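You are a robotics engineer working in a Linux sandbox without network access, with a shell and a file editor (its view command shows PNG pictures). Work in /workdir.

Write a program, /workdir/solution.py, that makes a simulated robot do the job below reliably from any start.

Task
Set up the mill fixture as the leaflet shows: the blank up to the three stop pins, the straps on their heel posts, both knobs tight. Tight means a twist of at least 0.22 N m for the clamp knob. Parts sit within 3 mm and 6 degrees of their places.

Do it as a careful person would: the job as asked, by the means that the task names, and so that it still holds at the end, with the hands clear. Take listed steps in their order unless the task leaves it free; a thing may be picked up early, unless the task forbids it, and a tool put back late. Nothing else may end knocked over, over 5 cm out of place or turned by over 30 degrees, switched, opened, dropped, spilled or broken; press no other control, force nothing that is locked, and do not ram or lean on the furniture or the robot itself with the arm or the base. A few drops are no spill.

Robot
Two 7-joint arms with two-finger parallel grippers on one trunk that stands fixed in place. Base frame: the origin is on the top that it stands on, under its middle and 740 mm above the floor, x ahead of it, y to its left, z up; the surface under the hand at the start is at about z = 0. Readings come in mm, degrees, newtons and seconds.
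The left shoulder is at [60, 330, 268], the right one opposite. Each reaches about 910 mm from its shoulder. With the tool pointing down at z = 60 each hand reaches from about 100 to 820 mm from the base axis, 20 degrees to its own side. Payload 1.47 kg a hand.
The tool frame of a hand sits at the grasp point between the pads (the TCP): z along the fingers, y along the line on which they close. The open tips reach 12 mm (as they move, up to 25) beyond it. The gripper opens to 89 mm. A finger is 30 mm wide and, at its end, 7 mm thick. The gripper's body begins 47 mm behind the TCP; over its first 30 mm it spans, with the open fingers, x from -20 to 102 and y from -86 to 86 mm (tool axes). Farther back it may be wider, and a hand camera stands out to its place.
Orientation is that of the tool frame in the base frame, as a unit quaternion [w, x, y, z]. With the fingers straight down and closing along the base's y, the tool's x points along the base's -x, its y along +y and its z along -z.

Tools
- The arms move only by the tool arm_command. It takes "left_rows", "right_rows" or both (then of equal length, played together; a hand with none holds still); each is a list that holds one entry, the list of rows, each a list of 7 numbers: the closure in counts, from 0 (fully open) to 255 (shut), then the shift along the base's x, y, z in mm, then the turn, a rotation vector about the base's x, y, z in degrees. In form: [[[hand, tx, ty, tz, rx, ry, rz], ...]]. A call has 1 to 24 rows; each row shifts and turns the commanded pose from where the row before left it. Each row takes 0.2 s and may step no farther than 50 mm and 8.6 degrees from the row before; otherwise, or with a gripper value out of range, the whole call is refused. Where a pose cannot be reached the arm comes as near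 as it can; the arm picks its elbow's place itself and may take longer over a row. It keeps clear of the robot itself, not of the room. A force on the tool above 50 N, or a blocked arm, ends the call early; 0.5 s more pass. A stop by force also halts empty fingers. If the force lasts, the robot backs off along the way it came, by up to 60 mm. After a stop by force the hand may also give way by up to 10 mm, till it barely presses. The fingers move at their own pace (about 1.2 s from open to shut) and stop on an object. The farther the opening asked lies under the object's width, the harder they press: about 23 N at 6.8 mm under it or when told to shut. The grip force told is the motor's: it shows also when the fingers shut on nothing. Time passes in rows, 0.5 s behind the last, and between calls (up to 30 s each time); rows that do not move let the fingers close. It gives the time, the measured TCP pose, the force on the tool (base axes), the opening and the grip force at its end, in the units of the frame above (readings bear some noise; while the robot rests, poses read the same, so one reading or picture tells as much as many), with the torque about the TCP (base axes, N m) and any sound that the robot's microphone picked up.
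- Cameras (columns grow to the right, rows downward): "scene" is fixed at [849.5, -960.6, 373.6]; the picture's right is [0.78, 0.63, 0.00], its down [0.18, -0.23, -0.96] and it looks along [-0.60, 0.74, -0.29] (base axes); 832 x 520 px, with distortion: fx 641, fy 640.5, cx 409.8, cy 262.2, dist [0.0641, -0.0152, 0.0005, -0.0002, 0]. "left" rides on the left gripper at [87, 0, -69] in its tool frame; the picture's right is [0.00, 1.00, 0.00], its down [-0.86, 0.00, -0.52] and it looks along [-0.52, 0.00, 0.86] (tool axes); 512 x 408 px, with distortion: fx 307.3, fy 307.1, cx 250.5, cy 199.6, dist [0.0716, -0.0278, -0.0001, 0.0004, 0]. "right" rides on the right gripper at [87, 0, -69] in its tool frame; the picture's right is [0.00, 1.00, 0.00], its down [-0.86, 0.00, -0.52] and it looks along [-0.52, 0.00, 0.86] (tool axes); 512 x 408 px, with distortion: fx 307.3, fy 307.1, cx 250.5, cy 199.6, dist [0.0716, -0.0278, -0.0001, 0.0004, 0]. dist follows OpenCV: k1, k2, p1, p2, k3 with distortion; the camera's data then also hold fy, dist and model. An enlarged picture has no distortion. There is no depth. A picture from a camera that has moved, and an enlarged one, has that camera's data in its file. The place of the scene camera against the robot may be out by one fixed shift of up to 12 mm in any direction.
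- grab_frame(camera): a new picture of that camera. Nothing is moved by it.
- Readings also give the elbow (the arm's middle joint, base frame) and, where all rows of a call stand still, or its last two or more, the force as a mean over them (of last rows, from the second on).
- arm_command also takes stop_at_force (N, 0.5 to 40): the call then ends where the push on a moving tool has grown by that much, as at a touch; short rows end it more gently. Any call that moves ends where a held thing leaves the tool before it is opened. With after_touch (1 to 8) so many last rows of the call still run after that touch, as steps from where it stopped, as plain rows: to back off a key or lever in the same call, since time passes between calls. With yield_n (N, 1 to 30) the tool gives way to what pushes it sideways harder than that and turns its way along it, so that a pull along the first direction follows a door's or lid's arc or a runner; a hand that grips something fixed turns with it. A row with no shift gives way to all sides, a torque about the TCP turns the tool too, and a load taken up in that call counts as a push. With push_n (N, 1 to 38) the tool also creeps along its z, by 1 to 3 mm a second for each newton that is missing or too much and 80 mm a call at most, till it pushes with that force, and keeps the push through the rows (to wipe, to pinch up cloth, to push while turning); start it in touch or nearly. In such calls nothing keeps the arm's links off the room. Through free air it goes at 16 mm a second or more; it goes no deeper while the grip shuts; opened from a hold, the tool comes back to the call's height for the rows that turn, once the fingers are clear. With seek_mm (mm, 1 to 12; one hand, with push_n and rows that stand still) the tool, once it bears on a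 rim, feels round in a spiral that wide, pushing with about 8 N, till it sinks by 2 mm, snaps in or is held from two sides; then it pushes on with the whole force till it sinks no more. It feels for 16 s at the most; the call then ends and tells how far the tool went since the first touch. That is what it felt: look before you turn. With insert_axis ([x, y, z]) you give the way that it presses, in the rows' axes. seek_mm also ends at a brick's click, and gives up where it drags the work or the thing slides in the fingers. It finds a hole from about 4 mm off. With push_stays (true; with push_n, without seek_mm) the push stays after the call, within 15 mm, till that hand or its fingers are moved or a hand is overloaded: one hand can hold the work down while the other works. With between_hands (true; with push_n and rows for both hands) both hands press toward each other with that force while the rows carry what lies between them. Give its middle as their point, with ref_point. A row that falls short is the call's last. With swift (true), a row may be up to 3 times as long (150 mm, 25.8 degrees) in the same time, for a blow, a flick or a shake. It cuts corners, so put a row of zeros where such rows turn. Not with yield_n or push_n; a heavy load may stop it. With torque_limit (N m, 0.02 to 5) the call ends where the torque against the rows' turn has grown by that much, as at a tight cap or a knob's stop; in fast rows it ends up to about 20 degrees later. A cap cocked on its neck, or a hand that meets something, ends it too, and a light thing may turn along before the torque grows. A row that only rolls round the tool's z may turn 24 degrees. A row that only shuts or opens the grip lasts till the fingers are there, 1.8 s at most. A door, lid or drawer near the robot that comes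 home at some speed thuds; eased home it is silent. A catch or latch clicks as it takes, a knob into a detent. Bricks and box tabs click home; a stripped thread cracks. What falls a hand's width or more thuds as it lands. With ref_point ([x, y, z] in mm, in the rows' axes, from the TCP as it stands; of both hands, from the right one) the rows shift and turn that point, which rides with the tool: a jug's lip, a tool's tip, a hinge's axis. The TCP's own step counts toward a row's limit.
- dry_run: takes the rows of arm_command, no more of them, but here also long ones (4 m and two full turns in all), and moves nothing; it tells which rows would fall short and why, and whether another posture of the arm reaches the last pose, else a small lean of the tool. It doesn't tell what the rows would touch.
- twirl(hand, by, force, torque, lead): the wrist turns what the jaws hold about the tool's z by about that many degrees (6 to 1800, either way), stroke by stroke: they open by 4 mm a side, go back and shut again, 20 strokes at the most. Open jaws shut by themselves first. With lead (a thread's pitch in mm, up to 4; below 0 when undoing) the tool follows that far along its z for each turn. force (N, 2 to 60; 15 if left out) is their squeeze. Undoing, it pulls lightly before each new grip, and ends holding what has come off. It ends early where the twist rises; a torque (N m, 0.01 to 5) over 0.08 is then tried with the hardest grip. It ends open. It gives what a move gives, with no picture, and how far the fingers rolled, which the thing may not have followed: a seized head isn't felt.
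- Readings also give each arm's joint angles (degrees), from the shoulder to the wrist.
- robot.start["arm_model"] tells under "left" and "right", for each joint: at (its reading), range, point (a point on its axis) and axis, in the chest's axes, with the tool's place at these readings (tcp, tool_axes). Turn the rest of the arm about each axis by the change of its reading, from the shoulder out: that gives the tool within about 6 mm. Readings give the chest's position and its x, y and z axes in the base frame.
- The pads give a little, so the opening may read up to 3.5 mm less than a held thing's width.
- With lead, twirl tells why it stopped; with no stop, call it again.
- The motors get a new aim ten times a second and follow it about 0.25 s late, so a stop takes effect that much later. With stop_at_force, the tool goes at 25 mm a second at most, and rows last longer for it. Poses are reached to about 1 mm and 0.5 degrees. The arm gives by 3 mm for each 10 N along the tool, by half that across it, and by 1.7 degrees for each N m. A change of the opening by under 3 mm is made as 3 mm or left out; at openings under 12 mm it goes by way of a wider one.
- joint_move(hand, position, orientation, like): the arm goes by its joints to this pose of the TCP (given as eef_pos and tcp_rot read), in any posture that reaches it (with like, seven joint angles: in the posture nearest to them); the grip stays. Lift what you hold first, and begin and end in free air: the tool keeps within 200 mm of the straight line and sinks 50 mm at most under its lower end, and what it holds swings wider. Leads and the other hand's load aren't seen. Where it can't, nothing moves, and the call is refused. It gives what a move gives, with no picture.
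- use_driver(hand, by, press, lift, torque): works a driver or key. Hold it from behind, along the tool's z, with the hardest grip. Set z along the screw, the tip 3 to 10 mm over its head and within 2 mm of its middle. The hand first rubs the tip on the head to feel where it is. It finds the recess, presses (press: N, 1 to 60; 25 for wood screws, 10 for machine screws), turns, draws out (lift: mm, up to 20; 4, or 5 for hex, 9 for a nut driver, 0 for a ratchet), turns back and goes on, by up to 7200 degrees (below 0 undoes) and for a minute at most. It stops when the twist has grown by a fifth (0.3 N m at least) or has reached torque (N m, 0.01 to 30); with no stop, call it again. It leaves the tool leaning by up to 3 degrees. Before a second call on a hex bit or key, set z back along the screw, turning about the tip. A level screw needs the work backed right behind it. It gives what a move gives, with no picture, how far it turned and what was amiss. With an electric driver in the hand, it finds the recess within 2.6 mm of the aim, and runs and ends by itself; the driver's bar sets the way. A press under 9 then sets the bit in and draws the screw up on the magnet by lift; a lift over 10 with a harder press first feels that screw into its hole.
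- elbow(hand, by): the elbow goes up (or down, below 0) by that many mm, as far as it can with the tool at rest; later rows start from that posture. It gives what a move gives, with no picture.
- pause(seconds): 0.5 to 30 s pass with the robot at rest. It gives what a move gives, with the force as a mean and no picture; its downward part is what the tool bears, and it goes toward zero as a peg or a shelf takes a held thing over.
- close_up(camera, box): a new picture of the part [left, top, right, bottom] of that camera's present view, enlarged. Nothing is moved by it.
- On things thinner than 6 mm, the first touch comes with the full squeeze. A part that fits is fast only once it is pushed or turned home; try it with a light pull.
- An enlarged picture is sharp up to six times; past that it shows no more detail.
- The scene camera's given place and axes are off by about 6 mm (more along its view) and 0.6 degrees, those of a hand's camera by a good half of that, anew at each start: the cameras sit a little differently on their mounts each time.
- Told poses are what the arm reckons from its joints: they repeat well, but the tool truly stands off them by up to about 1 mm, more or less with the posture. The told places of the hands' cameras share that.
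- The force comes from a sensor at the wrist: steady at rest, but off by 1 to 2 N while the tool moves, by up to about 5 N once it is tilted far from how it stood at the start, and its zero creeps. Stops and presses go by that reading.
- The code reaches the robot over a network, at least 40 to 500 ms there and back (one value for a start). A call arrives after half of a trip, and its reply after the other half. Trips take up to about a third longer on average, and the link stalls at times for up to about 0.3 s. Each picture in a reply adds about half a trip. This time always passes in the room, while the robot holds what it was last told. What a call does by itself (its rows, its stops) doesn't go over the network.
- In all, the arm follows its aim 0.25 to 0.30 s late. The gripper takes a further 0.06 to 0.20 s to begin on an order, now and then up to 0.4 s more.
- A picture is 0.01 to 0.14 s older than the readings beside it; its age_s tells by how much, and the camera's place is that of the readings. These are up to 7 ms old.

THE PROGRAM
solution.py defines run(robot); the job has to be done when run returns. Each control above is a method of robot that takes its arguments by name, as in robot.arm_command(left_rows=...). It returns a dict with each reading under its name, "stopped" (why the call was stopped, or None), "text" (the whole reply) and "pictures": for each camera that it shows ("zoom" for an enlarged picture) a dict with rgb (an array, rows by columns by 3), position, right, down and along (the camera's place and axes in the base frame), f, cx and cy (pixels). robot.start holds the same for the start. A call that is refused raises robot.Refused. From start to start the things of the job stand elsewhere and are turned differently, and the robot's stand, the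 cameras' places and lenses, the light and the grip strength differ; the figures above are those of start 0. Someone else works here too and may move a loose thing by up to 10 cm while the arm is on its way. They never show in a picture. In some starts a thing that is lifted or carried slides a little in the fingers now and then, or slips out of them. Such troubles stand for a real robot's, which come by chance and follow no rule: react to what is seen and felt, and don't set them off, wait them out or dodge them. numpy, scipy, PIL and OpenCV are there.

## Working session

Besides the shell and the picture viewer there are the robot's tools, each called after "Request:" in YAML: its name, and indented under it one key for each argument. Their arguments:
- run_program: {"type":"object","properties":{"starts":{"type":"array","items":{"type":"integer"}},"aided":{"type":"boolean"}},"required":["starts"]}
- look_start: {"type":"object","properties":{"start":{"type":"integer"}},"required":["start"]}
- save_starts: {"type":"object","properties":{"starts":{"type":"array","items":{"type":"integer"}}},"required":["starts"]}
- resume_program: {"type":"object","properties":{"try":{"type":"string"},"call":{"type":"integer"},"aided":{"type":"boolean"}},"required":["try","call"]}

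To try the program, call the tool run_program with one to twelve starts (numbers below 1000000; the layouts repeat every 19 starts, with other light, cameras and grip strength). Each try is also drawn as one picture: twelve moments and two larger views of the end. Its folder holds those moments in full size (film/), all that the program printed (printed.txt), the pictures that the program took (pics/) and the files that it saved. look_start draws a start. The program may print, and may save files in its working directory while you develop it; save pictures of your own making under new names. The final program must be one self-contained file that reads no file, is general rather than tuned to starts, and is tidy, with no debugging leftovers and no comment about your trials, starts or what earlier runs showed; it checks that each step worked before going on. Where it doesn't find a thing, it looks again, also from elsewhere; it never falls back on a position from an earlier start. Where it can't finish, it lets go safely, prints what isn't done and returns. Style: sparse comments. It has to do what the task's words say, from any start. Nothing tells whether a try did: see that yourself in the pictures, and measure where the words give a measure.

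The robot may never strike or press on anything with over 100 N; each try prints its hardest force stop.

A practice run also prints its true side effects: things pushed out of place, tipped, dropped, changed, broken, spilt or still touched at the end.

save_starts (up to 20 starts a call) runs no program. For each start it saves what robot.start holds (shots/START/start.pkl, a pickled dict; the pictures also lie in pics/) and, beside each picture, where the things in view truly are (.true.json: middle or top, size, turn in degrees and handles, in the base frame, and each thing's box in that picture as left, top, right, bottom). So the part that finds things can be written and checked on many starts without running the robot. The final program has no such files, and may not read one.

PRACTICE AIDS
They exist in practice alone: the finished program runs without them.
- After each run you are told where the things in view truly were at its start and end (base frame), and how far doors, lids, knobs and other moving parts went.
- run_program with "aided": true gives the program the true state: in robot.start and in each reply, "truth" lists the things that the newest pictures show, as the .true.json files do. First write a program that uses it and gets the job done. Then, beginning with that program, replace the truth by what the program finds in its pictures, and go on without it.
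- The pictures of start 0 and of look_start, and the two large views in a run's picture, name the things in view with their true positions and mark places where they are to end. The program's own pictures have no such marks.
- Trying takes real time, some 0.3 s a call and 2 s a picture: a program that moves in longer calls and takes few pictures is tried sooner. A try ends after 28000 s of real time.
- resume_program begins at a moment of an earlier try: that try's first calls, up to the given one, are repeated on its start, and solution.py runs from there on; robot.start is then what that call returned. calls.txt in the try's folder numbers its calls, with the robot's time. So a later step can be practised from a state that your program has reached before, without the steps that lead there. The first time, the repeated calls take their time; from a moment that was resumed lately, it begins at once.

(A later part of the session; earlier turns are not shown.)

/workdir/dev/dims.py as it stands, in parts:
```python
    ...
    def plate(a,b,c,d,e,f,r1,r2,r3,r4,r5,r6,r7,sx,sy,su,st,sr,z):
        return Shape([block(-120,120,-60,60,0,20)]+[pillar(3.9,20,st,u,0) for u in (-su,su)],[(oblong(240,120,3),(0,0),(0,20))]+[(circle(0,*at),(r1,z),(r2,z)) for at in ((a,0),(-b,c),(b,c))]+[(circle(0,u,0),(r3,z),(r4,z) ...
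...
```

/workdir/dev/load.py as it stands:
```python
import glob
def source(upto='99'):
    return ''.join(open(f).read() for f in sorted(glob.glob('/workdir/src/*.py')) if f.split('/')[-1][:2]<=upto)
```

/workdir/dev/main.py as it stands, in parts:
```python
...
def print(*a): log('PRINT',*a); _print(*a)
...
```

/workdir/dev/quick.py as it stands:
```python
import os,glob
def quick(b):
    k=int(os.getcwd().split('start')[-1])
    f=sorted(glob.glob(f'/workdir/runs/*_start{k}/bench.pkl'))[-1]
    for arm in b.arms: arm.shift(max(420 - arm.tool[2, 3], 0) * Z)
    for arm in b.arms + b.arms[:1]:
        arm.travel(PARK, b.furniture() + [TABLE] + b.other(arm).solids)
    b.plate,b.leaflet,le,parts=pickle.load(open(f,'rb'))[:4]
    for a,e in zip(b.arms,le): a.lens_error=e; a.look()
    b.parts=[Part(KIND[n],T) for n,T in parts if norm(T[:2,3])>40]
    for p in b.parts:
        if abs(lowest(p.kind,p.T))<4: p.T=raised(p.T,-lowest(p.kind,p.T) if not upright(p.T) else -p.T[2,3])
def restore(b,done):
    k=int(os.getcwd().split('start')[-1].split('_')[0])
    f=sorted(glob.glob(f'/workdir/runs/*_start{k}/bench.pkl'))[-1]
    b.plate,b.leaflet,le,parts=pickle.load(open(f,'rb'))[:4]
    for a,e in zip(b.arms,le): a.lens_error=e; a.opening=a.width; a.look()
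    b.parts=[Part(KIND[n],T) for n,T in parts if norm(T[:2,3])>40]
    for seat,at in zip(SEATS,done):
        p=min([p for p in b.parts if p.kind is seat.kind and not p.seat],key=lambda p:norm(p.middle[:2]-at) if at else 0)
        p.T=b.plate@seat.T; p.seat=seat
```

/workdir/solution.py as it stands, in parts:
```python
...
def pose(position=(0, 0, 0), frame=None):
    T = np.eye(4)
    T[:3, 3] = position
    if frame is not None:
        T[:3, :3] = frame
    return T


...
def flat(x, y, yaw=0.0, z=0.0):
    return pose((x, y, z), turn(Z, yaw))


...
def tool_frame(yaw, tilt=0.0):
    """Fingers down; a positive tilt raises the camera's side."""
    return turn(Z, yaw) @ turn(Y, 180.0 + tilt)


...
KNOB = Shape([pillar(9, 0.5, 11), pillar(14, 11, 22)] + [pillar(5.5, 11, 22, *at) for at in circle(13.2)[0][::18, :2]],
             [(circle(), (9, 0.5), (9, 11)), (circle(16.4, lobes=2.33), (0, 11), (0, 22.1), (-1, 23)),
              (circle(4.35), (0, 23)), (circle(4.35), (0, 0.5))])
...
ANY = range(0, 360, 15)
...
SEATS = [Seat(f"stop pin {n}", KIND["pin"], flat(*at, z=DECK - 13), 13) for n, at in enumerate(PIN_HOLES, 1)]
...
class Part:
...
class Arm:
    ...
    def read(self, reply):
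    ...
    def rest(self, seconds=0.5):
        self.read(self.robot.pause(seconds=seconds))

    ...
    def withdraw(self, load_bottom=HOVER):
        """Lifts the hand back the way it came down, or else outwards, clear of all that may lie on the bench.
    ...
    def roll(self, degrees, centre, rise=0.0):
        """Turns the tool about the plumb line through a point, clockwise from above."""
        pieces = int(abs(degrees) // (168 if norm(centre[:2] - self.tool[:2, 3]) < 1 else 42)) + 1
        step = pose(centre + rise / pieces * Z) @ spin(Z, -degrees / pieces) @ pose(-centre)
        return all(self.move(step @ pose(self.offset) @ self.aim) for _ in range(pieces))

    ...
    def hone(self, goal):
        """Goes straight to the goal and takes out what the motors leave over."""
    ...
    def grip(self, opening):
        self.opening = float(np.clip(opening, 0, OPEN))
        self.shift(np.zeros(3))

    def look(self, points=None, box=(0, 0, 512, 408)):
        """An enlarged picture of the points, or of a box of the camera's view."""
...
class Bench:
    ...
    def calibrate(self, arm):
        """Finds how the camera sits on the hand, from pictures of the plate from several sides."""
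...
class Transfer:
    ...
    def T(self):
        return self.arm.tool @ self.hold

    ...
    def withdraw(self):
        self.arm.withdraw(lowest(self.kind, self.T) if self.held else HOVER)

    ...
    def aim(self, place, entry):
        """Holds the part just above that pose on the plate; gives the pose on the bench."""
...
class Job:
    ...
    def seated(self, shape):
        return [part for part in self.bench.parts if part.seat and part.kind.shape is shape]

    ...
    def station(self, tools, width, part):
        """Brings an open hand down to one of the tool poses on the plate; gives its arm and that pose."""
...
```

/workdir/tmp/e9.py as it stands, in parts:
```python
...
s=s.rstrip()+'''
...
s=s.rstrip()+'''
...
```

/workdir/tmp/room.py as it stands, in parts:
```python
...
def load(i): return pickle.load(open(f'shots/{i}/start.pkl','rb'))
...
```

```bash
cd /workdir && grep -n "TWIST" solution.py && grep -n "def tighten" -A90 solution.py | head -200
```

```text
1656:TWIST = 0.32
1788:            tight = arm.twirl(stroke, PITCH, TWIST)
1773:    def tighten(self, knob):
1774-        """Runs the knob down, in strokes that the wrist has room for, till it takes the twist."""
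1775-        bench, span = self.bench, 50
1776-        tools = np.array([pose(knob.seat.T[:3, 3] + 36 * Z, tool_frame(yaw)) for yaw in ANY])
1777-        arm, tool = self.station(tools, span, knob)
1778-        rolls = np.arange(-160, 161, 10)
1779-        balls = hand_balls(span + 8)
1780-        room = arm.chain.clearance(arm.joints + np.outer(rolls - arm.joints[6], np.eye(7)[6]), balls[balls[:, 3] > 15],
1781-                                   bench.fixed(arm) + bench.other(arm).solids)
1782-        first = max(rolls[(room < 8) & (rolls < arm.joints[6])], default=-160) + 10
1783-        stroke = float(min(rolls[(room < 8) & (rolls > arm.joints[6])], default=160) - 10 - first)
1784-        for _ in range(int(3600 / max(stroke, 60))):
1785-            arm.move(pose(tool[:3, 3], tool_frame(heading(arm.tool) + 180)))
1786-            arm.roll(first - arm.joints[6], tool[:3, 3])
1787-            arm.hone(pose(tool[:3, 3], tool_frame(heading(arm.tool) + 180)))
1788-            tight = arm.twirl(stroke, PITCH, TWIST)
1789-            if tight:
1790-                break
1791-        if not (self.is_home(arm, knob, 1.8) and tight):
1792-            raise Trouble("the knob is not down tight")
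1793-
1794-    def fill(self, seat):
1795-        """One go at a seat; tells whether its part now sits as it should."""
1796-        there = next((part for part in self.bench.parts if part.seat is seat), None)
1797-        part = there or self.bring(seat)
1798-        if not part:
1799-            return False
1800-        try:
1801-            if seat.kind.shape is KNOB:
1802-                self.tighten(part)
1803-            elif seat is BLANK_SEAT:
1804-                if not (there and self.is_home(self.transfer.arm, part, 1.5)):
1805-                    self.push_home(part)
1806-            elif not self.is_home(self.transfer.arm, part, 2.5):
1807-                raise Trouble(f"the {part.kind.name} is not home")
1808-        except Trouble:
1809-            part.seat = seat if seat.kind.shape is KNOB else None
1810-            raise
1811-        part.T = self.bench.plate @ seat.T
1812-        return True
1813-
1814-    def clear(self):
1815-        """Leaves both hands empty and raised."""
1816-        transfer = self.transfer
1817-        for way_out in [Transfer.put_aside] * 4 + [Transfer.abandon]:
1818-            if transfer and transfer.held:
1819-                try:
1820-                    transfer.withdraw()
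1821-                    way_out(transfer)
1822-                except self.mishaps as trouble:
1823-                    print(trouble)
1824-        for arm in self.bench.arms:
1825-            arm.withdraw()
1826-
1827-    def work(self):
1828-        bench = self.bench
1829-        bench.get_bearings()
1830-        for arm in bench.arms[::-1]:
1831-            bench.calibrate(arm)
1832-        bench.take_stock()
1833-        self.assemble()
1834-
1835-    def assemble(self):
1836-        """Fills the seats in order. Till it is clamped, the blank is checked after whatever may have shifted it."""
1837-        goes = Counter()
1838-        while len(self.done) < len(SEATS):
1839-            seat = next(seat for seat in SEATS if seat.name not in self.done)
1840-            if goes[seat.name] >= 16:
1841-                raise Stuck(f"gave up on the {seat.name}")
1842-            doubt = False
1843-            try:
1844-                if self.fill(seat):
1845-                    self.done.add(seat.name)
1846-                    doubt = seat.name == "strap 2"
1847-            except self.mishaps as trouble:
1848-                print(f"{seat.name}: {trouble}")
1849-                doubt = True
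1850-            finally:
1851-                self.clear()
1852-            goes[seat.name] += seat.name not in self.done
1853-            if doubt and not self.seated(KNOB):
1854-                self.done.discard(BLANK_SEAT.name)
1855-        for arm in self.bench.arms:
1856-            arm.shift(max(200 - arm.tool[2, 3], 0) * Z)
1857-
1858-
1859-def run(robot):
1860-    job = Job(robot)
1861-    try:
1862-        job.work()
1863-    except (Stuck, *job.mishaps) as trouble:
```

```bash
cd /workdir && cat runs/035_start217/log.txt | cut -c1-600 | grep -n -i -E "twirl|twist|torque" | head -60; echo; wc runs/035_start217/log.txt; tail -30 runs/035_start217/calls.txt | cut -c1-300; grep -n "def twirl" -A25 solution.py; grep -n "def roll" -A18 solution.py; grep -n "def rest" -A8 solution.py;  grep -n "def grip" -A14 solution.py
```

```text
3:[69 z25 t1321 r1099]   stopped twirl the twist at the wrist rose to the torque asked for
4:[69 z25 t1321 r1099]   text twirl left_mean force: [0.08, 0.1, 0.35] | left_gripper_width: 51.6 | right_mean force: [-0.24, 0.52, -0.59] | right_gripper_width: 88.3 | fingers rolled: 0.0 | strokes: 2 | stopped: the twist at the wrist rose to the torque asked for
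5:[108 z25 t1358 r1208] PRINT knob 1 twist by 0.4 degree steps [np.float64(0.21), np.float64(0.19), np.float64(0.18), np.float64(0.15), np.float64(0.17), np.float64(0.13), np.float64(0.18), np.float64(0.19), np.float64(0.2), np.float64(0.25), np.float64(0.13), np.float64(0.26), np.float64(0.18), np.float64(0.17), np.float64(0.22), np.float64(0.21), np.float64(0.12), np.float64(0.29)]
7:[117 z26 t1382 r1242]   stopped twirl the twist at the wrist rose to the torque asked for
8:[117 z26 t1382 r1242]   text twirl left_mean force: [0.13, 0.25, 0.19] | left_gripper_width: 51.6 | right_mean force: [-0.28, 0.51, -0.6] | right_gripper_width: 88.3 | fingers rolled: 1.0 | strokes: 2 | stopped: the twist at the wrist rose to the torque asked for
9:[138 z26 t1402 r1295] PRINT knob 2 twist by 0.4 degree steps [np.float64(0.13), np.float64(0.13), np.float64(0.21), np.float64(0.24), np.float64(0.13), np.float64(0.22), np.float64(0.24), np.float64(0.16), np.float64(0.28)]

  10  246 1735 runs/035_start217/log.txt
759 1363.0 s arm_command
760 1365.1 s joint_move
761 1367.2 s arm_command
762 1367.2 s close_up
763 1369.3 s arm_command
764 1381.8 s twirl
765 1382.9 s pause
766 1384.3 s arm_command
767 1385.4 s pause
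768 1386.2 s arm_command
769 1387.3 s pause
770 1388.1 s arm_command
771 1389.2 s pause
772 1390.0 s arm_command
773 1391.0 s pause
774 1391.8 s arm_command
775 1393.0 s pause
776 1393.8 s arm_command
777 1394.9 s pause
778 1395.7 s arm_command
779 1396.8 s pause
780 1397.6 s arm_command
781 1398.6 s pause
782 1399.4 s arm_command
783 1400.5 s pause
784 1401.3 s arm_command
785 1402.4 s pause
786 1403.6 s arm_command
787 1405.0 s arm_command
788 1405.8 s arm_command
883:    def twirl(self, degrees, lead, torque):
884-        """Tells whether the twist rose to that torque."""
885-        self.read(self.robot.twirl(hand=self.side, by=degrees, lead=lead, torque=torque))
886-        self.aim, self.opening = self.told, self.width
887-        return "rose to the torque" in (self.reply["stopped"] or "")
888-
889-    def hone(self, goal):
890-        """Goes straight to the goal and takes out what the motors leave over."""
891-        if not self.move(goal, still=2):
892-            return False
893-        for _ in range(3):
894-            miss, swing = goal[:3, 3] - self.tool[:3, 3], goal[:3, :3] @ self.told[:3, :3].T
895-            if norm(miss) > 0.2 or norm(rotvec(swing)) > 0.3:
896-                self.move(pose(self.aim[:3, 3] + self.offset + miss, swing @ self.aim[:3, :3]), still=2)
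897-        return norm(goal[:3, 3] - self.tool[:3, 3]) < 1.5
898-
899-    def grip(self, opening):
900-        self.opening = float(np.clip(opening, 0, OPEN))
901-        self.shift(np.zeros(3))
902-
903-    def look(self, points=None, box=(0, 0, 512, 408)):
904-        """An enlarged picture of the points, or of a box of the camera's view."""
905-        if points is not None:
906-            local = apply(inverse(self.tool @ LENS @ twist(self.lens_error)), points)
907-            ray = local[:, :2] / np.maximum(local[:, 2:], 20)
908-            pixels = 307.2 * ray * (1 + 0.06 * np.minimum(norm(ray, keepdims=True), 1) ** 2) + (250.5, 199.6)
877:    def roll(self, degrees, centre, rise=0.0):
878-        """Turns the tool about the plumb line through a point, clockwise from above."""
879-        pieces = int(abs(degrees) // (168 if norm(centre[:2] - self.tool[:2, 3]) < 1 else 42)) + 1
880-        step = pose(centre + rise / pieces * Z) @ spin(Z, -degrees / pieces) @ pose(-centre)
881-        return all(self.move(step @ pose(self.offset) @ self.aim) for _ in range(pieces))
882-
883-    def twirl(self, degrees, lead, torque):
884-        """Tells whether the twist rose to that torque."""
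885-        self.read(self.robot.twirl(hand=self.side, by=degrees, lead=lead, torque=torque))
886-        self.aim, self.opening = self.told, self.width
887-        return "rose to the torque" in (self.reply["stopped"] or "")
888-
889-    def hone(self, goal):
890-        """Goes straight to the goal and takes out what the motors leave over."""
891-        if not self.move(goal, still=2):
892-            return False
893-        for _ in range(3):
894-            miss, swing = goal[:3, 3] - self.tool[:3, 3], goal[:3, :3] @ self.told[:3, :3].T
895-            if norm(miss) > 0.2 or norm(rotvec(swing)) > 0.3:
488:def rests(shape, *ways):
489-    """The poses that a shape lies in on a level top: each way is a frame and the step of its yaws."""
490-    poses = []
491-    for frame, yaws in ways:
492-        middle, lowest = frame @ shape.middle, 0.0 if frame is UP else (shape.points @ frame[2]).min()
493-        poses += [spin(Z, yaw) @ pose((-middle[0], -middle[1], -lowest), frame) for yaw in yaws]
494-    return poses
495-
496-
--
802:    def rest(self, seconds=0.5):
803-        self.read(self.robot.pause(seconds=seconds))
804-
805-    def travel(self, goal, solids, load=(), tries=3):
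806-        """Goes by the joints round the solids; tells whether it got there."""
807-        if np.abs(goal - self.joints).max() < 1:
808-            return True
809-        path = self.chain.route(self.joints, goal, np.vstack([hand_bulk(self.width), *load]), solids)
810-        if path is None:
899:    def grip(self, opening):
900-        self.opening = float(np.clip(opening, 0, OPEN))
901-        self.shift(np.zeros(3))
902-
903-    def look(self, points=None, box=(0, 0, 512, 408)):
904-        """An enlarged picture of the points, or of a box of the camera's view."""
905-        if points is not None:
906-            local = apply(inverse(self.tool @ LENS @ twist(self.lens_error)), points)
907-            ray = local[:, :2] / np.maximum(local[:, 2:], 20)
908-            pixels = 307.2 * ray * (1 + 0.06 * np.minimum(norm(ray, keepdims=True), 1) ** 2) + (250.5, 199.6)
909-            half = np.array([256, 204]) * np.clip((np.ptp(pixels, axis=0) / (512, 408)).max(), 1 / 6, 1)
910-            middle = np.clip((pixels.min(0) + pixels.max(0)) / 2, half, (512, 408) - half)
911-            box = np.r_[middle - half, middle + half]
912-        reply = self.robot.close_up(camera=self.side, box=[int(round(edge)) for edge in box])
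913-        view = View(reply["pictures"]["zoom"], self.lens_error, self.width)
```

```bash
cd /workdir && ls runs/033_start223 runs/034_start217; grep -n -i "twirl" runs/034_start217/calls.txt | cut -c1-400; tail -5 runs/034_start217/calls.txt | cut -c1-300; cat dev/build.py; cat dev/main.py | head -60; ls dev src
```

```text
runs/033_start223:
calls.txt
film
film.png
pics
printed.txt
solution.py

runs/034_start217:
calls.txt
film
film.png
pics
printed.txt
solution.py
428:428 643.4 s twirl
436:436 667.8 s twirl
444:444 692.2 s twirl
452:452 716.9 s twirl
460:460 741.5 s twirl
468:468 765.9 s twirl
476:476 790.3 s twirl
484:484 818.0 s twirl
562:562 970.8 s twirl
569:569 992.7 s twirl
576:576 1028.5 s twirl
583:583 1057.8 s twirl
590:590 1087.1 s twirl
597:597 1107.8 s twirl
604:604 1143.0 s twirl
611:611 1165.1 s twirl
643 1211.6 s close_up
644 1213.4 s arm_command
645 1214.8 s arm_command
646 1215.8 s arm_command
647 1216.6 s arm_command
import glob,re
s=''.join(open(f).read() for f in sorted(glob.glob('/workdir/src/*.py')))
s=''.join(l for l in s.splitlines(True) if not l.strip().startswith('log('))
open('/workdir/solution.py','w').write(s.rstrip()+'\n')
compile(s,'solution','exec'); print(len(s.splitlines()),'lines; longest',max(map(len,s.splitlines())))
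import sys,pickle; sys.path.insert(0,'/workdir/dev')
import load; exec(load.source('80')); exec(open('/workdir/dev/hooks.py').read()); exec(open('/workdir/dev/quick.py').read())
trace(Transfer,'take','press','feel','set_down','put_aside'); trace(Job,'fill'); trace(Bench,'search','identify')
_settle=settle
def _refit(f):
    def g(self,view,part,*a):
        b=part.T; r=f(self,view,part,*a); log('refit',fmt(part),'moved %.1f'%norm(b[:3,3]-part.T[:3,3]),r); return r
    return g
Bench.refit=_refit(Bench.refit)
_print=print
def print(*a): log('PRINT',*a); _print(*a)
_run=run
QUICK=globals().get('QUICK',False)
def _work(self):
    b=self.bench; k=int(os.getcwd().split('start')[-1])
    if QUICK and glob.glob(f'/workdir/runs/*_start{k}/bench.pkl'): quick(b)
    else:
        b.get_bearings()
        for arm in b.arms[::-1]: b.calibrate(arm)
        b.take_stock()
        pickle.dump((b.plate,b.leaflet,[a.lens_error for a in b.arms],[(p.kind.name,p.T) for p in b.parts]),open('bench.pkl','wb'))
    b.surveys=1
    for p in b.parts: log(fmt(p))
    self.assemble()
Job.work=_work
DROPS=globals().get('DROPS',{})
_carry=Transfer.carry; _dropped=[]
def carry(self,goals,floor):
    k=int(os.getcwd().split('start')[-1].split('_')[0]); todo=DROPS.get(k,[]); rng=np.random.default_rng(k+len(_dropped)+globals().get('SEED',0))
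    if floor and todo.count(self.kind.name)>_dropped.count(self.kind.name):
        _dropped.append(self.kind.name); arm=self.arm
        st=stances(self.bench,arm,releases(goals,self.grasp,floor),self.grasp,self.part,goals[0])[0]
        q=arm.joints+rng.uniform(0,.6)*(st.posture-arm.joints)+np.array([0,-3,0,0,0,rng.uniform(-5,25),0])
        self.bench.travel(arm,q); log('DROP',fmt(self.T)); arm.grip(self.width+10); arm.grip(0); arm.rest(1.5); self.check_grip()
    return _carry(self,goals,floor)
Transfer.carry=carry
def run(robot): _run(Spy(robot))
dev:
__pycache__
brief.sh
build.py
dims.py
dragprobe.py
droptest.py
ed.py
ex.py
hooks.py
idtest.py
kin.py
lg.sh
load.py
main.py
measure.py
offline.py
ovarm.py
plantest.py
probe1.py
probe2.py
quick.py
resume.py
show.py
simplan.py

src:
10_geometry.py
20_robot.py
25_shapes.py
30_view.py
35_finding.py
40_arm.py
50_bench.py
60_planning.py
70_handling.py
80_job.py
```

```bash
cd /workdir && cat runs/035_start217/solution.py | head -20; cat dev/hooks.py; grep -n "^KNOB" -B1 -A8 solution.py | head -60; grep -n "def read" -A22 solution.py; grep -n "def station" -A22 solution.py; grep -n "    def move" -A40 solution.py | head -70; ls shots/0 shots/0/pics 2>/dev/null | head -20; python3 - <<'E'
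import json,glob
f=sorted(glob.glob('/workdir/shots/0/pics/*scene*.true.json'))
print(f)
d=json.load(open(f[0])); print(json.dumps(d)[:1500])
E
```

```text
exec(open('/workdir/dev/measure.py').read())
import time as _t, pickle as _p, functools as _f, builtins as _b
np.set_printoptions(precision=1,suppress=True,linewidth=170)
_log=open('log.txt','w'); _t0=_t.time(); _c0=_t.process_time(); _state={'n':0,'z':0,'t':0}
def log(*a): _b.print('[%d z%d t%.0f r%.0f]'%(_state['n'],_state['z'],_state['t'],_t.time()-_t0),*a,file=_log,flush=True)
class Spy:
    def __init__(s,r): s._r=r; s.start=r.start; s.Refused=r.Refused
    def __getattr__(s,k):
        f=getattr(s._r,k)
        def g(**kw):
            q0=_state.get('q',[0,0])[kw.get('hand')=='right']
            try: r=f(**kw)
            except s._r.Refused as e:
                _state['n']+=1; log('REFUSED',k,str(e)[:300],np.round(kw.get('position',0)),np.round(kw.get('like',0)),'from',_state.get('q')); raise
            _state['n']+=1; _state['t']=r.get('time',_state['t'])
            if 'left_joint angles' in r: _state['q']=[np.round(r[a+'_joint angles']).astype(int).tolist() for a in ('left','right')]
            if k=='joint_move':
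                q=np.array(r[kw['hand']+'_joint angles'])
                if r.get('stopped') or np.abs(q-kw['like']).max()>12: log('  posture',kw['hand'],q.round(),'like',np.round(kw['like']),'from',q0,'other',_state['q'][kw['hand']=='left'])
            if k=='close_up': _state['z']+=1
            if r.get('stopped'): log('  stopped',k,str(r['stopped']).split('; the commanded')[0].replace('the force on the tool changed by as much as was asked','touch')[:200])
            if k=='twirl' or 'seek_mm' in kw or 'sound' in r['text'] or 'out of reach' in r['text'] or 'fall short' in r['text']:
                log('  text',k,' | '.join(l for l in r['text'].split('\n') if not any(w in l for w in ('eef_pos','tcp_rot','joint angles','elbow:','chest','joints allow','moment:','wrist_force','time:','grasp_force')))[:600])
            return r
        return g
def fmt(v):
    if isinstance(v,np.ndarray) and v.shape==(4,4):
        return '<%.1f %.1f %.1f y%.1f z(%.2f %.2f %.2f)>'%(*v[:3,3],heading(v),*v[:3,2])
    if isinstance(v,np.ndarray): return np.array2string(v,precision=1) if v.size<13 else 'arr%s'%(v.shape,)
    if isinstance(v,Kind): return v.name
    if isinstance(v,Part): return v.kind.name+fmt(v.T)
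    if isinstance(v,Arm): return v.side
    if isinstance(v,Seat): return v.name
    if isinstance(v,Stance): return 'st%.0f'%v.cost+fmt(v.tool)
    if isinstance(v,(float,np.floating)): return '%.2f'%v
    if isinstance(v,(tuple,list)): return '('+', '.join(fmt(x) for x in v)+')' if len(v)<8 else 'list%d'%len(v)
    if isinstance(v,(str,int,bool,np.bool_)) or v is None: return str(v)
    return type(v).__name__
def trace(owner,*names):
    for name in names:
        def wrap(f,name=name):
            @_f.wraps(f)
            def g(*a,**k):
                try: r=f(*a,**k)
                except Trouble as e: log(name,*[fmt(x) for x in a[owner is not None:]],'TROUBLE',e); raise
                log(name,*[fmt(x) for x in a[owner is not None:]],'->',fmt(r)); return r
            return g
        if owner is None: globals()[name]=wrap(globals()[name])
        else: setattr(owner,name,wrap(getattr(owner,name)))
475-              + [(circle(r, x), (0, z)) for (r, x), z in product(((4.6, -2), (4.1, 25)), (0.6, 9.4))])
476:KNOB = Shape([pillar(9, 0.5, 11), pillar(14, 11, 22)] + [pillar(5.5, 11, 22, *at) for at in circle(13.2)[0][::18, :2]],
477-             [(circle(), (9, 0.5), (9, 11)), (circle(16.4, lobes=2.33), (0, 11), (0, 22.1), (-1, 23)),
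478-              (circle(4.35), (0, 23)), (circle(4.35), (0, 0.5))])
479-PUCK = Shape([pillar(12, 0, 35), pillar(9, 35, 38)], [(circle(), (12, 1), (12, 35), (9, 38))])
480-RACK_HOLES = [(x, 0.0) for x in range(-80, 81, 40)]
481-RACK = Shape([block(-100, 100, -30, 30, 0, 22)],
482-             [(oblong(200, 60, 2), (0, 0), (0, 22))] + [(circle(5, *at), (0, 22)) for at in RACK_HOLES])
483-SHEET = Shape([block(-210, 210, -151, 151, -8, 0)], [(oblong(420, 302, 0.1), (0, 0))])
484-LEAN = pose(1.5 * Z) @ spin(X, 60) @ pose(151 * Y)
782:    def read(self, reply):
783-        self.reply = reply
784-        value = {key[len(self.side) + 1:]: v for key, v in reply.items() if key.startswith(self.side + "_")}
785-        self.told = pose(value["eef_pos"], Rotation.from_quat(np.roll(value["tcp_rot"], -1)).as_matrix())
786-        self.joints = np.array(value["joint angles"], float)
787-        self.width = value["gripper_width"]
788-        self.force = np.array(value.get("mean force", value["wrist_force"]), float)
789-        self.moment = np.array(value["moment"], float)
790-
791-    @property
792-    def tool(self):
793-        return pose(self.offset) @ self.told
794-
795-    @property
796-    def solids(self):
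797-        return self.chain.column + self.chain.solids(self.joints, self.width)
798-
799-    def effort(self, q):
800-        return np.abs(q - self.joints) @ SWEEP
801-
802-    def rest(self, seconds=0.5):
803-        self.read(self.robot.pause(seconds=seconds))
804-
1746:    def station(self, tools, width, part):
1747-        """Brings an open hand down to one of the tool poses on the plate; gives its arm and that pose."""
1748-        bench, grasp = self.bench, Grasp(0, None, width, width + GAP)
1749-        options = [(stance.cost + arm.effort(stance.posture) / 8, arm, stance) for arm in bench.arms
1750-                   for stance in stances(bench, arm, bench.plate @ tools, grasp, part, part.T)]
1751-        for _, arm, stance in sorted(options, key=lambda option: option[0])[:4]:
1752-            arm.withdraw()
1753-            arm.grip(width)
1754-            if bench.approach(arm, stance) and arm.move(raised(stance.tool, 25), still=2, stop_at_force=7):
1755-                bench.refit_plate(arm, part.middle, 60)
1756-                if arm.move(bench.plate @ tools[stance.index], still=2, stop_at_force=7):
1757-                    return arm, bench.plate @ tools[stance.index]
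1758-        raise Trouble(f"the hand found no way to the {part.kind.name}")
1759-
1760-    def push_home(self, blank):
1761-        """Pushes the blank with one pad up to the side pins, and draws it along them to the end pin."""
1762-        span = 76
1763-        at = (5, span / 2 - 38, DECK + 8 + fingertip(span))
1764-        arm, _ = self.station(np.array([pose(at, tool_frame(yaw)) for yaw in (0, 180)]), span, blank)
1765-        along, across = self.bench.plate[:3, :2].T
1766-        arm.shift(24 * across, step=1.5, stop_at_force=5)
1767-        arm.shift(3 * across)
1768-        arm.shift(-13 * along, step=1)
847:    def move(self, goal, step=40.0, still=0, **options):
848-        """Goes straight to the goal; tells whether nothing stopped it."""
849-        rows = self.rows(goal, step, still)
850-        self.aim = pose(-self.offset) @ goal
851-        for k in range(0, len(rows), 24):
852-            self.read(self.robot.arm_command(**{self.side + "_rows": [rows[k:k + 24]]}, **options))
853-            if self.reply["stopped"] or "out of reach" in self.reply["text"]:
854-                self.aim = self.told
855-                return False
856-        return True
857-
858-    def shift(self, vector, **options):
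859-        return self.move(pose(self.offset + vector) @ self.aim, **options)
860-
861-    def withdraw(self, load_bottom=HOVER):
862-        """Lifts the hand back the way it came down, or else outwards, clear of all that may lie on the bench.
863-
864-        It begins slowly, and opens the fingers if they are caught."""
865-        level = self.tool[2, 3] + HOVER - min(hand_bottom(self.tool, self.width), load_bottom)
866-        if level - self.tool[2, 3] > 30:
867-            self.shift(18 * self.way, step=4.5)
868-            if "force" in (self.reply["stopped"] or ""):
869-                self.grip(self.width + 12)
870-        outwards = [(self.tool[:3, 3] - origin) * (1, 1, 0) for origin in (self.chain.shoulder, 0)]
871-        for way in [self.way] + [Z + 0.7 * line / norm(line) for line in outwards]:
872-            if level - self.tool[2, 3] < 10 or self.shift((level - self.tool[2, 3]) * way, step=20):
873-                return
874-            if "out of reach" not in self.reply["text"]:
875-                return
876-
877-    def roll(self, degrees, centre, rise=0.0):
878-        """Turns the tool about the plumb line through a point, clockwise from above."""
879-        pieces = int(abs(degrees) // (168 if norm(centre[:2] - self.tool[:2, 3]) < 1 else 42)) + 1
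880-        step = pose(centre + rise / pieces * Z) @ spin(Z, -degrees / pieces) @ pose(-centre)
881-        return all(self.move(step @ pose(self.offset) @ self.aim) for _ in range(pieces))
882-
883-    def twirl(self, degrees, lead, torque):
884-        """Tells whether the twist rose to that torque."""
885-        self.read(self.robot.twirl(hand=self.side, by=degrees, lead=lead, torque=torque))
886-        self.aim, self.opening = self.told, self.width
887-        return "rose to the torque" in (self.reply["stopped"] or "")
shots/0:
pics
start.pkl

shots/0/pics:
000_left.json
000_left.png
000_left.true.json
000_right.json
000_right.png
000_right.true.json
000_scene.json
000_scene.png
000_scene.true.json
['/workdir/shots/0/pics/000_scene.true.json']
{"time_s": 0.0, "things": [{"name": "stop pin", "centre": [117.0, -92.0, 16.0], "size": [14.0, 14.0, 31.0], "yaw": -146.0, "tilt": 0, "foot_top_z": [0.0, 31.0], "box": [392, 258, 399, 276]}, {"name": "stop pin", "centre": [71.0, -158.0, 16.0], "size": [14.0, 14.0, 31.0], "yaw": 76.0, "tilt": 0, "foot_top_z": [0.0, 31.0], "box": [349, 261, 357, 279]}, {"name": "stop pin", "centre": [189.0, -94.0, 16.0], "size": [14.0, 14.0, 31.0], "yaw": -154.0, "tilt": 0, "foot_top_z": [0.0, 31.0], "box": [422, 266, 430, 285]}, {"name": "heel post", "centre": [400.0, -114.0, 23.0], "size": [18.0, 18.0, 46.0], "yaw": -160.0, "tilt": 0, "foot_top_z": [0.0, 46.0], "box": [519, 287, 532, 316]}, {"name": "heel post", "centre": [205.0, -159.0, 23.0], "size": [18.0, 18.0, 46.0], "yaw": -27.0, "tilt": 0, "foot_top_z": [0.0, 46.0], "box": [404, 269, 415, 296]}, {"name": "aluminium blank", "centre": [236.0, -390.0, 13.0], "size": [80.0, 40.0, 25.0], "yaw": 51.0, "tilt": 0, "foot_top_z": [0.0, 25.0], "box": [292, 318, 353, 350]}, {"name": "strap clamp",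 "centre": [381.0, -455.0, 5.0], "size": [72.0, 24.0, 10.0], "yaw": 87.0, "tilt": 0, "foot_top_z": [0.0, 10.0], "box": [339, 371, 395, 405]}, {"name": "strap clamp", "centre": [568.0, -464.0, 5.0], "size": [72.0, 24.0, 10.0], "yaw": -36.0, "tilt": 0, "foot_top_z": [0.0, 10.0], "box": [476, 425, 525, 476]}, {"name": "height puck", "centre": [25.0, -126.0, 19.0], "size": [24.0, 24.0, 38.0], "yaw": -139.0, "tilt": 0, "foot_top_z": [0.0, 38.0], "box": [341, 2
```

```bash
cd /workdir && grep -n "^def tool_frame" -A6 solution.py; grep -n "^def circle" -A10 solution.py; grep -n "^def heading" -A4 solution.py; grep -n "^ANY" solution.py; grep -n "    def rows" -A22 solution.py
cat > dev/measure.py <<'E'
exec(open('/workdir/dev/main.py').read())
def _yaw(arm,at):
    r=arm.robot.grab_frame(camera=arm.side); t=r['truth']
    if isinstance(t,dict): t=t.get('things',t)
    ks=[x for x in t if 'knob' in x['name']]
    k=min(ks,key=lambda x:np.hypot(*(np.array(x['centre'][:2])-at[:2])))
    return k['yaw'] if np.hypot(*(np.array(k['centre'][:2])-at[:2]))<10 else None
def _work2(self):
    b=self.bench
    b.plate,b.leaflet=pickle.load(open(sorted(glob.glob('/workdir/runs/*_start8/bench.pkl'))[-1],'rb'))[:2]
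    b.plate=flat(416,220.5,-135)
    for a in b.arms: a.opening=a.width; a.look()
    for seat in SEATS:
        p=Part(seat.kind,b.plate@seat.T); p.seat=seat; b.parts.append(p)
    for arm in b.arms:
        try: b.calibrate(arm)
        except Trouble as e: print(e)
    for knob in self.seated(KNOB):
        tools=np.array([pose(knob.seat.T[:3,3]+36*Z,tool_frame(yaw)) for yaw in ANY])
        arm,tool=self.station(tools,50,knob)
        at=tool[:3,3]; y0=_yaw(arm,at)
        closing=np.degrees(np.arctan2(arm.tool[1,1],arm.tool[0,1]))
        d=(closing-y0+18)%36-18
        arm.roll(d,at); arm.hone(pose(at,arm.aim[:3,:3]))
        arm.rest(1); m0=arm.moment[2]
        print(knob.seat.name,'yaw',y0,'closing',round(closing,1),'rolled',round(d,1),'m0',m0)
        arm.grip(0); arm.rest(1)
        print('  gripped w',arm.width,'m',round(arm.moment[2]-m0,3),'yaw',_yaw(arm,at))
        for k in range(24):
            arm.roll(0.5,arm.tool[:3,3]); peak=arm.moment[2]-m0; arm.rest()
            print('  step',k,'tool %.1f'%np.degrees(np.arctan2(arm.tool[1,1],arm.tool[0,1])),'w',arm.width,'m %.3f %.3f'%(peak,arm.moment[2]-m0),'F',arm.force,'knob',_yaw(arm,at))
            if abs(arm.moment[2]-m0)>0.5: break
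        arm.grip(50); arm.withdraw()
    self.done={s.name for s in SEATS}
Job.work=_work2
E
cp runs/035_start217/solution.py solution.py
```

```text
185:def tool_frame(yaw, tilt=0.0):
186-    """Fingers down; a positive tilt raises the camera's side."""
187-    return turn(Z, yaw) @ turn(Y, 180.0 + tilt)
188-
189-
190-def fingertip(width):
191-    """How far the tips reach beyond the TCP at this opening."""
395:def circle(radius=0.0, x=0.0, y=0.0, lobes=0.0):
396-    """An outline: points and outward normals."""
397-    angles = np.arange(0, 360, 4.0)
398-    normals = turn(Z, angles) @ X
399-    points = normals * (radius + lobes * np.cos(np.radians(5 * angles)))[:, None] + (x, y, 0)
400-    if lobes:
401-        normals = np.cross(np.roll(points, -1, 0) - np.roll(points, 1, 0), Z)
402-    return points, normals / norm(normals, keepdims=True)
403-
404-
405-def oblong(length, width, corner):
57:def heading(T):
58-    return np.degrees(np.arctan2(T[1, 0], T[0, 0]))
59-
60-
61-def upright(T):
503:ANY = range(0, 360, 15)
836:    def rows(self, goal, step=40.0, still=0):
837-        shift = goal[:3, 3] - self.offset - self.aim[:3, 3]
838-        swing = rotvec(goal[:3, :3] @ self.aim[:3, :3].T)
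839-        count = int(max(np.ceil(norm(shift) / step), np.ceil(norm(swing) / 8.4), 1))
840-        closure = float(np.clip((OPEN - self.opening) / 0.3495, 0, 255))
841-        return [[closure, *(np.r_[shift, swing] / count).tolist()]] * count + [[closure] + [0.0] * 6] * still
842-
843-    def can_move(self, goal):
844-        reply = self.robot.dry_run(**{self.side + "_rows": [self.rows(goal)[:24]]})
845-        return "fall short" not in reply["text"]
846-
847-    def move(self, goal, step=40.0, still=0, **options):
848-        """Goes straight to the goal; tells whether nothing stopped it."""
849-        rows = self.rows(goal, step, still)
850-        self.aim = pose(-self.offset) @ goal
851-        for k in range(0, len(rows), 24):
852-            self.read(self.robot.arm_command(**{self.side + "_rows": [rows[k:k + 24]]}, **options))
853-            if self.reply["stopped"] or "out of reach" in self.reply["text"]:
854-                self.aim = self.told
855-                return False
856-        return True
857-
858-    def shift(self, vector, **options):
```

Request:
resume_program:
  try: "034_start217"
  call: 647
  aided: true

```text
start 217: the program ran to its end; ended at 1427 s after 235 calls; force stops 0; side effects: none; picture: runs/036_start217/film.png
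truly, at the start (base frame, mm): stop pin middle [636.0, 221.0, 16.0], turned 155.0 degrees; stop pin middle [453.0, 66.0, 16.0], turned -95.0 degrees; stop pin middle [392.0, 337.0, 16.0], turned 157.0 degrees; heel post middle [709.0, 552.0, 23.0], turned -12.0 degrees; heel post middle [710.0, 336.0, 23.0], turned 62.0 degrees; aluminium blank middle [554.0, 429.0, 13.0], turned 173.0 degrees; strap clamp middle [151.0, -104.0, 5.0], turned -12.0 degrees; strap clamp middle [349.0, 16.0, 5.0], turned -58.0 degrees; height puck middle [475.0, 537.0, 19.0], turned 137.0 degrees; clamp knob middle [190.0, 269.0, 12.0], turned -7.0 degrees; clamp knob middle [244.0, 114.0, 12.0], turned -134.0 degrees; fixture leaflet middle [568.0, -30.0, 133.0], turned -135.0 degrees; pin rack middle [635.0, 369.0, 11.0], turned -135.0 degrees
truly, at the end (base frame, mm): stop pin middle [449.0, 254.0, 23.0], turned 36.0 degrees; stop pin middle [451.0, 217.0, 23.0], turned -68.0 degrees; stop pin middle [420.0, 186.0, 23.0], turned 158.0 degrees; heel post middle [352.0, 156.0, 30.0], turned -161.0 degrees; heel post middle [480.0, 285.0, 30.0], turned 109.0 degrees; aluminium blank middle [417.0, 220.0, 33.0], turned -135.0 degrees; strap clamp middle [369.0, 174.0, 50.0], turned -134.0 degrees; strap clamp middle [462.0, 267.0, 50.0], turned 46.0 degrees; height puck middle [361.0, 225.0, 23.0], turned -118.0 degrees; clamp knob middle [460.0, 267.0, 66.0], turned 130.0 degrees; clamp knob middle [369.0, 175.0, 66.0], turned -170.0 degrees; pin rack middle [635.0, 369.0, 11.0], turned -135.0 degrees; fixture leaflet middle [568.0, -30.0, 133.0], turned -135.0 degrees
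4 tool -95.2 w 34.8 m 0.370 0.280 F [-1.8 -4.1  0.6] knob -166.0
  step 15 tool -95.8 w 34.8 m 0.380 0.300 F [-1.8 -4.2  0.7] knob -167.0
  step 16 tool -96.4 w 34.8 m 0.330 0.240 F [-1.4 -3.4  0.6] knob -167.0
  step 17 tool -96.8 w 34.8 m 0.220 0.150 F [-1.5 -3.9  0.7] knob -167.0
  step 18 tool -97.2 w 34.8 m 0.350 0.300 F [-1.2 -3.6  0.6] knob -168.0
  step 19 tool -97.9 w 34.8 m 0.420 0.300 F [-1.4 -4.3  0.6] knob -168.0
  step 20 tool -98.5 w 34.8 m 0.390 0.230 F [-1.1 -3.7  0.5] knob -169.0
  step 21 tool -98.8 w 34.8 m 0.280 0.290 F [-1.3 -4.2  0.4] knob -169.0
  step 22 tool -99.4 w 34.8 m 0.380 0.270 F [-0.8 -4.   0.3] knob -169.0
  step 23 tool -100.0 w 34.8 m 0.410 0.280 F [-0.8 -4.   0.3] knob -170.0
knob 2 yaw 139.0 closing -104.5 rolled 8.5 m0 0.0
  gripped w 34.4 m 0.12 yaw 139.0
  step 0 tool -113.2 w 34.4 m 0.150 0.070 F [3.2 3.  0.2] knob 139.0
  step 1 tool -113.4 w 34.4 m 0.220 0.120 F [3.2 2.9 0.2] knob 139.0
  step 2 tool -113.9 w 34.4 m 0.330 0.180 F [3.  2.7 0.2] knob 138.0
  step 3 tool -114.5 w 34.4 m 0.390 0.200 F [2.9 2.7 0.2] knob 138.0
  step 4 tool -115.0 w 34.4 m 0.380 0.270 F [2.9 2.7 0.2] knob 138.0
  step 5 tool -115.5 w 34.4 m 0.360 0.270 F [3.  2.7 0.2] knob 137.0
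  step 6 tool -115.9 w 34.8 m 0.220 0.140 F [3.3 3.  0.2] knob 137.0
  step 7 tool -116.3 w 34.8 m 0.370 0.220 F [3.2 2.8 0.2] knob 136.0
  step 8 tool -116.9 w 34.8 m 0.320 0.290 F [3.2 2.8 0.2] knob 136.0
  step 9 tool -117.4 w 34.8 m 0.410 0.290 F [3.1 2.7 0.2] knob 136.0
  step 10 tool -117.9 w 34.8 m 0.380 0.270 F [3.1 2.7 0.2] knob 135.0
  step 11 tool -118.2 w 34.8 m 0.330 0.250 F [3.3 2.9 0.2] knob 135.0
  step 12 tool -118.8 w 34.8 m 0.260 0.260 F [3.1 2.9 0.2] knob 134.0
  step 13 tool -119.3 w 34.8 m 0.260 0.170 F [3.  2.9 0.2] knob 134.0
  step 14 tool -119.8 w 34.8 m 0.320 0.320 F [3.  2.9 0.2] knob 134.0
  step 15 tool -120.3 w 34.8 m 0.320 0.320 F [2.8 2.8 0.2] knob 133.0
  step 16 tool -120.9 w 34.8 m 0.400 0.350 F [2.7 2.7 0.2] knob 133.0
  step 17 tool -121.3 w 34.8 m 0.410 0.230 F [2.7 2.7 0.2] knob 132.0
  step 18 tool -121.9 w 34.8 m 0.390 0.230 F [2.7 2.7 0.2] knob 132.0
  step 19 tool -122.3 w 34.8 m 0.320 0.230 F [2.7 2.7 0.2] knob 132.0
  step 20 tool -122.9 w 34.8 m 0.390 0.160 F [2.7 2.9 0.2] knob 131.0
  step 21 tool -123.4 w 34.8 m 0.430 0.350 F [2.9 2.9 0.2] knob 131.0
  step 22 tool -123.8 w 34.8 m 0.400 0.330 F [2.9 3.  0.3] knob 131.0
  step 23 tool -124.3 w 34.8 m 0.370 0.220 F [2.9 3.1 0.2] knob 130.0
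The fixture is set up.
```

```bash
cd /workdir && cp tmp/clean_033.py solution.py && cat runs/036_start217/printed.txt; grep -l "twirl" runs/*/log.txt | tail -5; grep -h "text twirl" runs/03[0-2]*/log.txt 2>/dev/null | grep "rose" | cut -c1-330 | tail -12
```

```text
knob 1 yaw -160.0 closing -74.5 rolled 13.5 m0 0.01
  gripped w 34.4 m -0.02 yaw -160.0
  step 0 tool -88.5 w 34.4 m -0.030 -0.010 F [-0.9 -2.9  0.9] knob -160.0
  step 1 tool -88.7 w 34.4 m 0.260 0.280 F [-1.1 -3.2  0.8] knob -160.0
  step 2 tool -89.3 w 34.4 m 0.320 0.230 F [-1.  -3.3  0.8] knob -161.0
  step 3 tool -90.0 w 34.4 m 0.310 0.240 F [-0.9 -3.4  0.8] knob -161.0
  step 4 tool -90.3 w 34.4 m 0.200 0.180 F [-0.7 -2.9  0.6] knob -162.0
  step 5 tool -91.0 w 34.8 m 0.300 0.240 F [-0.9 -3.5  0.7] knob -162.0
  step 6 tool -91.1 w 34.8 m 0.230 0.180 F [-0.6 -3.1  0.5] knob -162.0
  step 7 tool -91.9 w 34.8 m 0.320 0.200 F [-0.9 -3.2  0.7] knob -163.0
  step 8 tool -92.5 w 34.8 m 0.390 0.260 F [-0.9 -3.3  0.7] knob -164.0
  step 9 tool -92.8 w 34.8 m 0.240 0.180 F [-1.5 -4.2  0.8] knob -164.0
  step 10 tool -93.3 w 34.8 m 0.330 0.300 F [-1.6 -4.4  0.8] knob -164.0
  step 11 tool -93.9 w 34.8 m 0.370 0.260 F [-1.6 -4.3  0.8] knob -165.0
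  step 12 tool -94.5 w 34.8 m 0.390 0.280 F [-1.6 -4.3  0.7] knob -165.0
  step 13 tool -94.7 w 34.8 m 0.240 0.270 F [-1.7 -4.2  0.7] knob -166.0
  step 14 tool -95.2 w 34.8 m 0.370 0.280 F [-1.8 -4.1  0.6] knob -166.0
  step 15 tool -95.8 w 34.8 m 0.380 0.300 F [-1.8 -4.2  0.7] knob -167.0
  step 16 tool -96.4 w 34.8 m 0.330 0.240 F [-1.4 -3.4  0.6] knob -167.0
  step 17 tool -96.8 w 34.8 m 0.220 0.150 F [-1.5 -3.9  0.7] knob -167.0
  step 18 tool -97.2 w 34.8 m 0.350 0.300 F [-1.2 -3.6  0.6] knob -168.0
  step 19 tool -97.9 w 34.8 m 0.420 0.300 F [-1.4 -4.3  0.6] knob -168.0
  step 20 tool -98.5 w 34.8 m 0.390 0.230 F [-1.1 -3.7  0.5] knob -169.0
  step 21 tool -98.8 w 34.8 m 0.280 0.290 F [-1.3 -4.2  0.4] knob -169.0
  step 22 tool -99.4 w 34.8 m 0.380 0.270 F [-0.8 -4.   0.3] knob -169.0
  step 23 tool -100.0 w 34.8 m 0.410 0.280 F [-0.8 -4.   0.3] knob -170.0
knob 2 yaw 139.0 closing -104.5 rolled 8.5 m0 0.0
  gripped w 34.4 m 0.12 yaw 139.0
  step 0 tool -113.2 w 34.4 m 0.150 0.070 F [3.2 3.  0.2] knob 139.0
  step 1 tool -113.4 w 34.4 m 0.220 0.120 F [3.2 2.9 0.2] knob 139.0
  step 2 tool -113.9 w 34.4 m 0.330 0.180 F [3.  2.7 0.2] knob 138.0
  step 3 tool -114.5 w 34.4 m 0.390 0.200 F [2.9 2.7 0.2] knob 138.0
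  step 4 tool -115.0 w 34.4 m 0.380 0.270 F [2.9 2.7 0.2] knob 138.0
  step 5 tool -115.5 w 34.4 m 0.360 0.270 F [3.  2.7 0.2] knob 137.0
  step 6 tool -115.9 w 34.8 m 0.220 0.140 F [3.3 3.  0.2] knob 137.0
  step 7 tool -116.3 w 34.8 m 0.370 0.220 F [3.2 2.8 0.2] knob 136.0
  step 8 tool -116.9 w 34.8 m 0.320 0.290 F [3.2 2.8 0.2] knob 136.0
  step 9 tool -117.4 w 34.8 m 0.410 0.290 F [3.1 2.7 0.2] knob 136.0
  step 10 tool -117.9 w 34.8 m 0.380 0.270 F [3.1 2.7 0.2] knob 135.0
  step 11 tool -118.2 w 34.8 m 0.330 0.250 F [3.3 2.9 0.2] knob 135.0
  step 12 tool -118.8 w 34.8 m 0.260 0.260 F [3.1 2.9 0.2] knob 134.0
  step 13 tool -119.3 w 34.8 m 0.260 0.170 F [3.  2.9 0.2] knob 134.0
  step 14 tool -119.8 w 34.8 m 0.320 0.320 F [3.  2.9 0.2] knob 134.0
  step 15 tool -120.3 w 34.8 m 0.320 0.320 F [2.8 2.8 0.2] knob 133.0
  step 16 tool -120.9 w 34.8 m 0.400 0.350 F [2.7 2.7 0.2] knob 133.0
  step 17 tool -121.3 w 34.8 m 0.410 0.230 F [2.7 2.7 0.2] knob 132.0
  step 18 tool -121.9 w 34.8 m 0.390 0.230 F [2.7 2.7 0.2] knob 132.0
  step 19 tool -122.3 w 34.8 m 0.320 0.230 F [2.7 2.7 0.2] knob 132.0
  step 20 tool -122.9 w 34.8 m 0.390 0.160 F [2.7 2.9 0.2] knob 131.0
  step 21 tool -123.4 w 34.8 m 0.430 0.350 F [2.9 2.9 0.2] knob 131.0
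  step 22 tool -123.8 w 34.8 m 0.400 0.330 F [2.9 3.  0.3] knob 131.0
  step 23 tool -124.3 w 34.8 m 0.370 0.220 F [2.9 3.1 0.2] knob 130.0
The fixture is set up.
runs/030_start107/log.txt
runs/030_start112/log.txt
runs/030_start120/log.txt
runs/031_start106/log.txt
runs/035_start217/log.txt
[563 z137 t1036 r944]   text twirl left_mean force: [-0.8, -1.1, 0.05] | left_gripper_width: 33.5 | right_mean force: [0.35, -0.01, -0.21] | right_gripper_width: 53.6 | fingers rolled: 17.0 | strokes: 2 | stopped: the twist at the wrist rose to the torque asked for
[666 z145 t1300 r1170]   text twirl left_mean force: [-0.25, -1.02, 0.27] | left_gripper_width: 33.5 | right_mean force: [-0.03, -0.03, -0.4] | right_gripper_width: 53.6 | fingers rolled: 1.0 | strokes: 2 | stopped: the twist at the wrist rose to the torque asked for
[560 z132 t1031 r940]   text twirl left_mean force: [0.77, 0.77, 0.27] | left_gripper_width: 33.6 | right_mean force: [-0.07, -0.01, -0.75] | right_gripper_width: 53.5 | fingers rolled: 1.0 | strokes: 2 | stopped: the twist at the wrist rose to the torque asked for
[705 z150 t1415 r1263]   text twirl left_mean force: [1.35, 0.72, 0.07] | left_gripper_width: 53.5 | right_mean force: [0.05, 0.42, -0.84] | right_gripper_width: 45.1 | fingers rolled: 252.0 | strokes: 4 | stopped: the twist at the wrist rose to the torque asked for
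[616 z147 t1075 r995]   text twirl left_mean force: [0.05, -0.01, -0.23] | left_gripper_width: 88.7 | right_mean force: [0.35, -0.19, -0.14] | right_gripper_width: 53.6 | fingers rolled: 10.0 | strokes: 2 | stopped: the twist at the wrist rose to the torque asked for
[714 z155 t1375 r1261]   text twirl left_mean force: [0.68, -0.12, -0.17] | left_gripper_width: 51.7 | right_mean force: [0.24, -0.06, 0.17] | right_gripper_width: 53.6 | fingers rolled: 1.0 | strokes: 2 | stopped: the twist at the wrist rose to the torque asked for
[746 z152 t1506 r1362]   text twirl left_mean force: [0.33, -0.56, -0.02] | left_gripper_width: 33.5 | right_mean force: [-0.6, 0.45, 0.13] | right_gripper_width: 53.4 | hardest press of base, trunk or arm so far: 33 N | stops so far: 1 | fingers rolled: 16.0 | strokes: 2 | stopped: the twist at the wrist rose to the torque aske
[842 z160 t1828 r1634]   text twirl left_mean force: [0.07, -0.69, 0.1] | left_gripper_width: 52.6 | right_mean force: [-0.6, 0.07, 0.17] | right_gripper_width: 53.4 | hardest press of base, trunk or arm so far: 33 N | stops so far: 1 | fingers rolled: 276.0 | strokes: 5 | stopped: the twist at the wrist rose to the torque asked
[1044 z290 t2736 r2756]   text twirl left_mean force: [0.3, -1.69, 1.74] | left_gripper_width: 88.9 | right_mean force: [0.0, 0.15, -0.25] | right_gripper_width: 53.6 | fingers rolled: 1.0 | strokes: 2 | stopped: the twist at the wrist rose to the torque asked for
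[1147 z298 t3001 r2985]   text twirl left_mean force: [-0.08, -1.86, 2.04] | left_gripper_width: 88.9 | right_mean force: [-0.17, -0.05, -0.6] | right_gripper_width: 53.6 | fingers rolled: 16.0 | strokes: 2 | stopped: the twist at the wrist rose to the torque asked for
```

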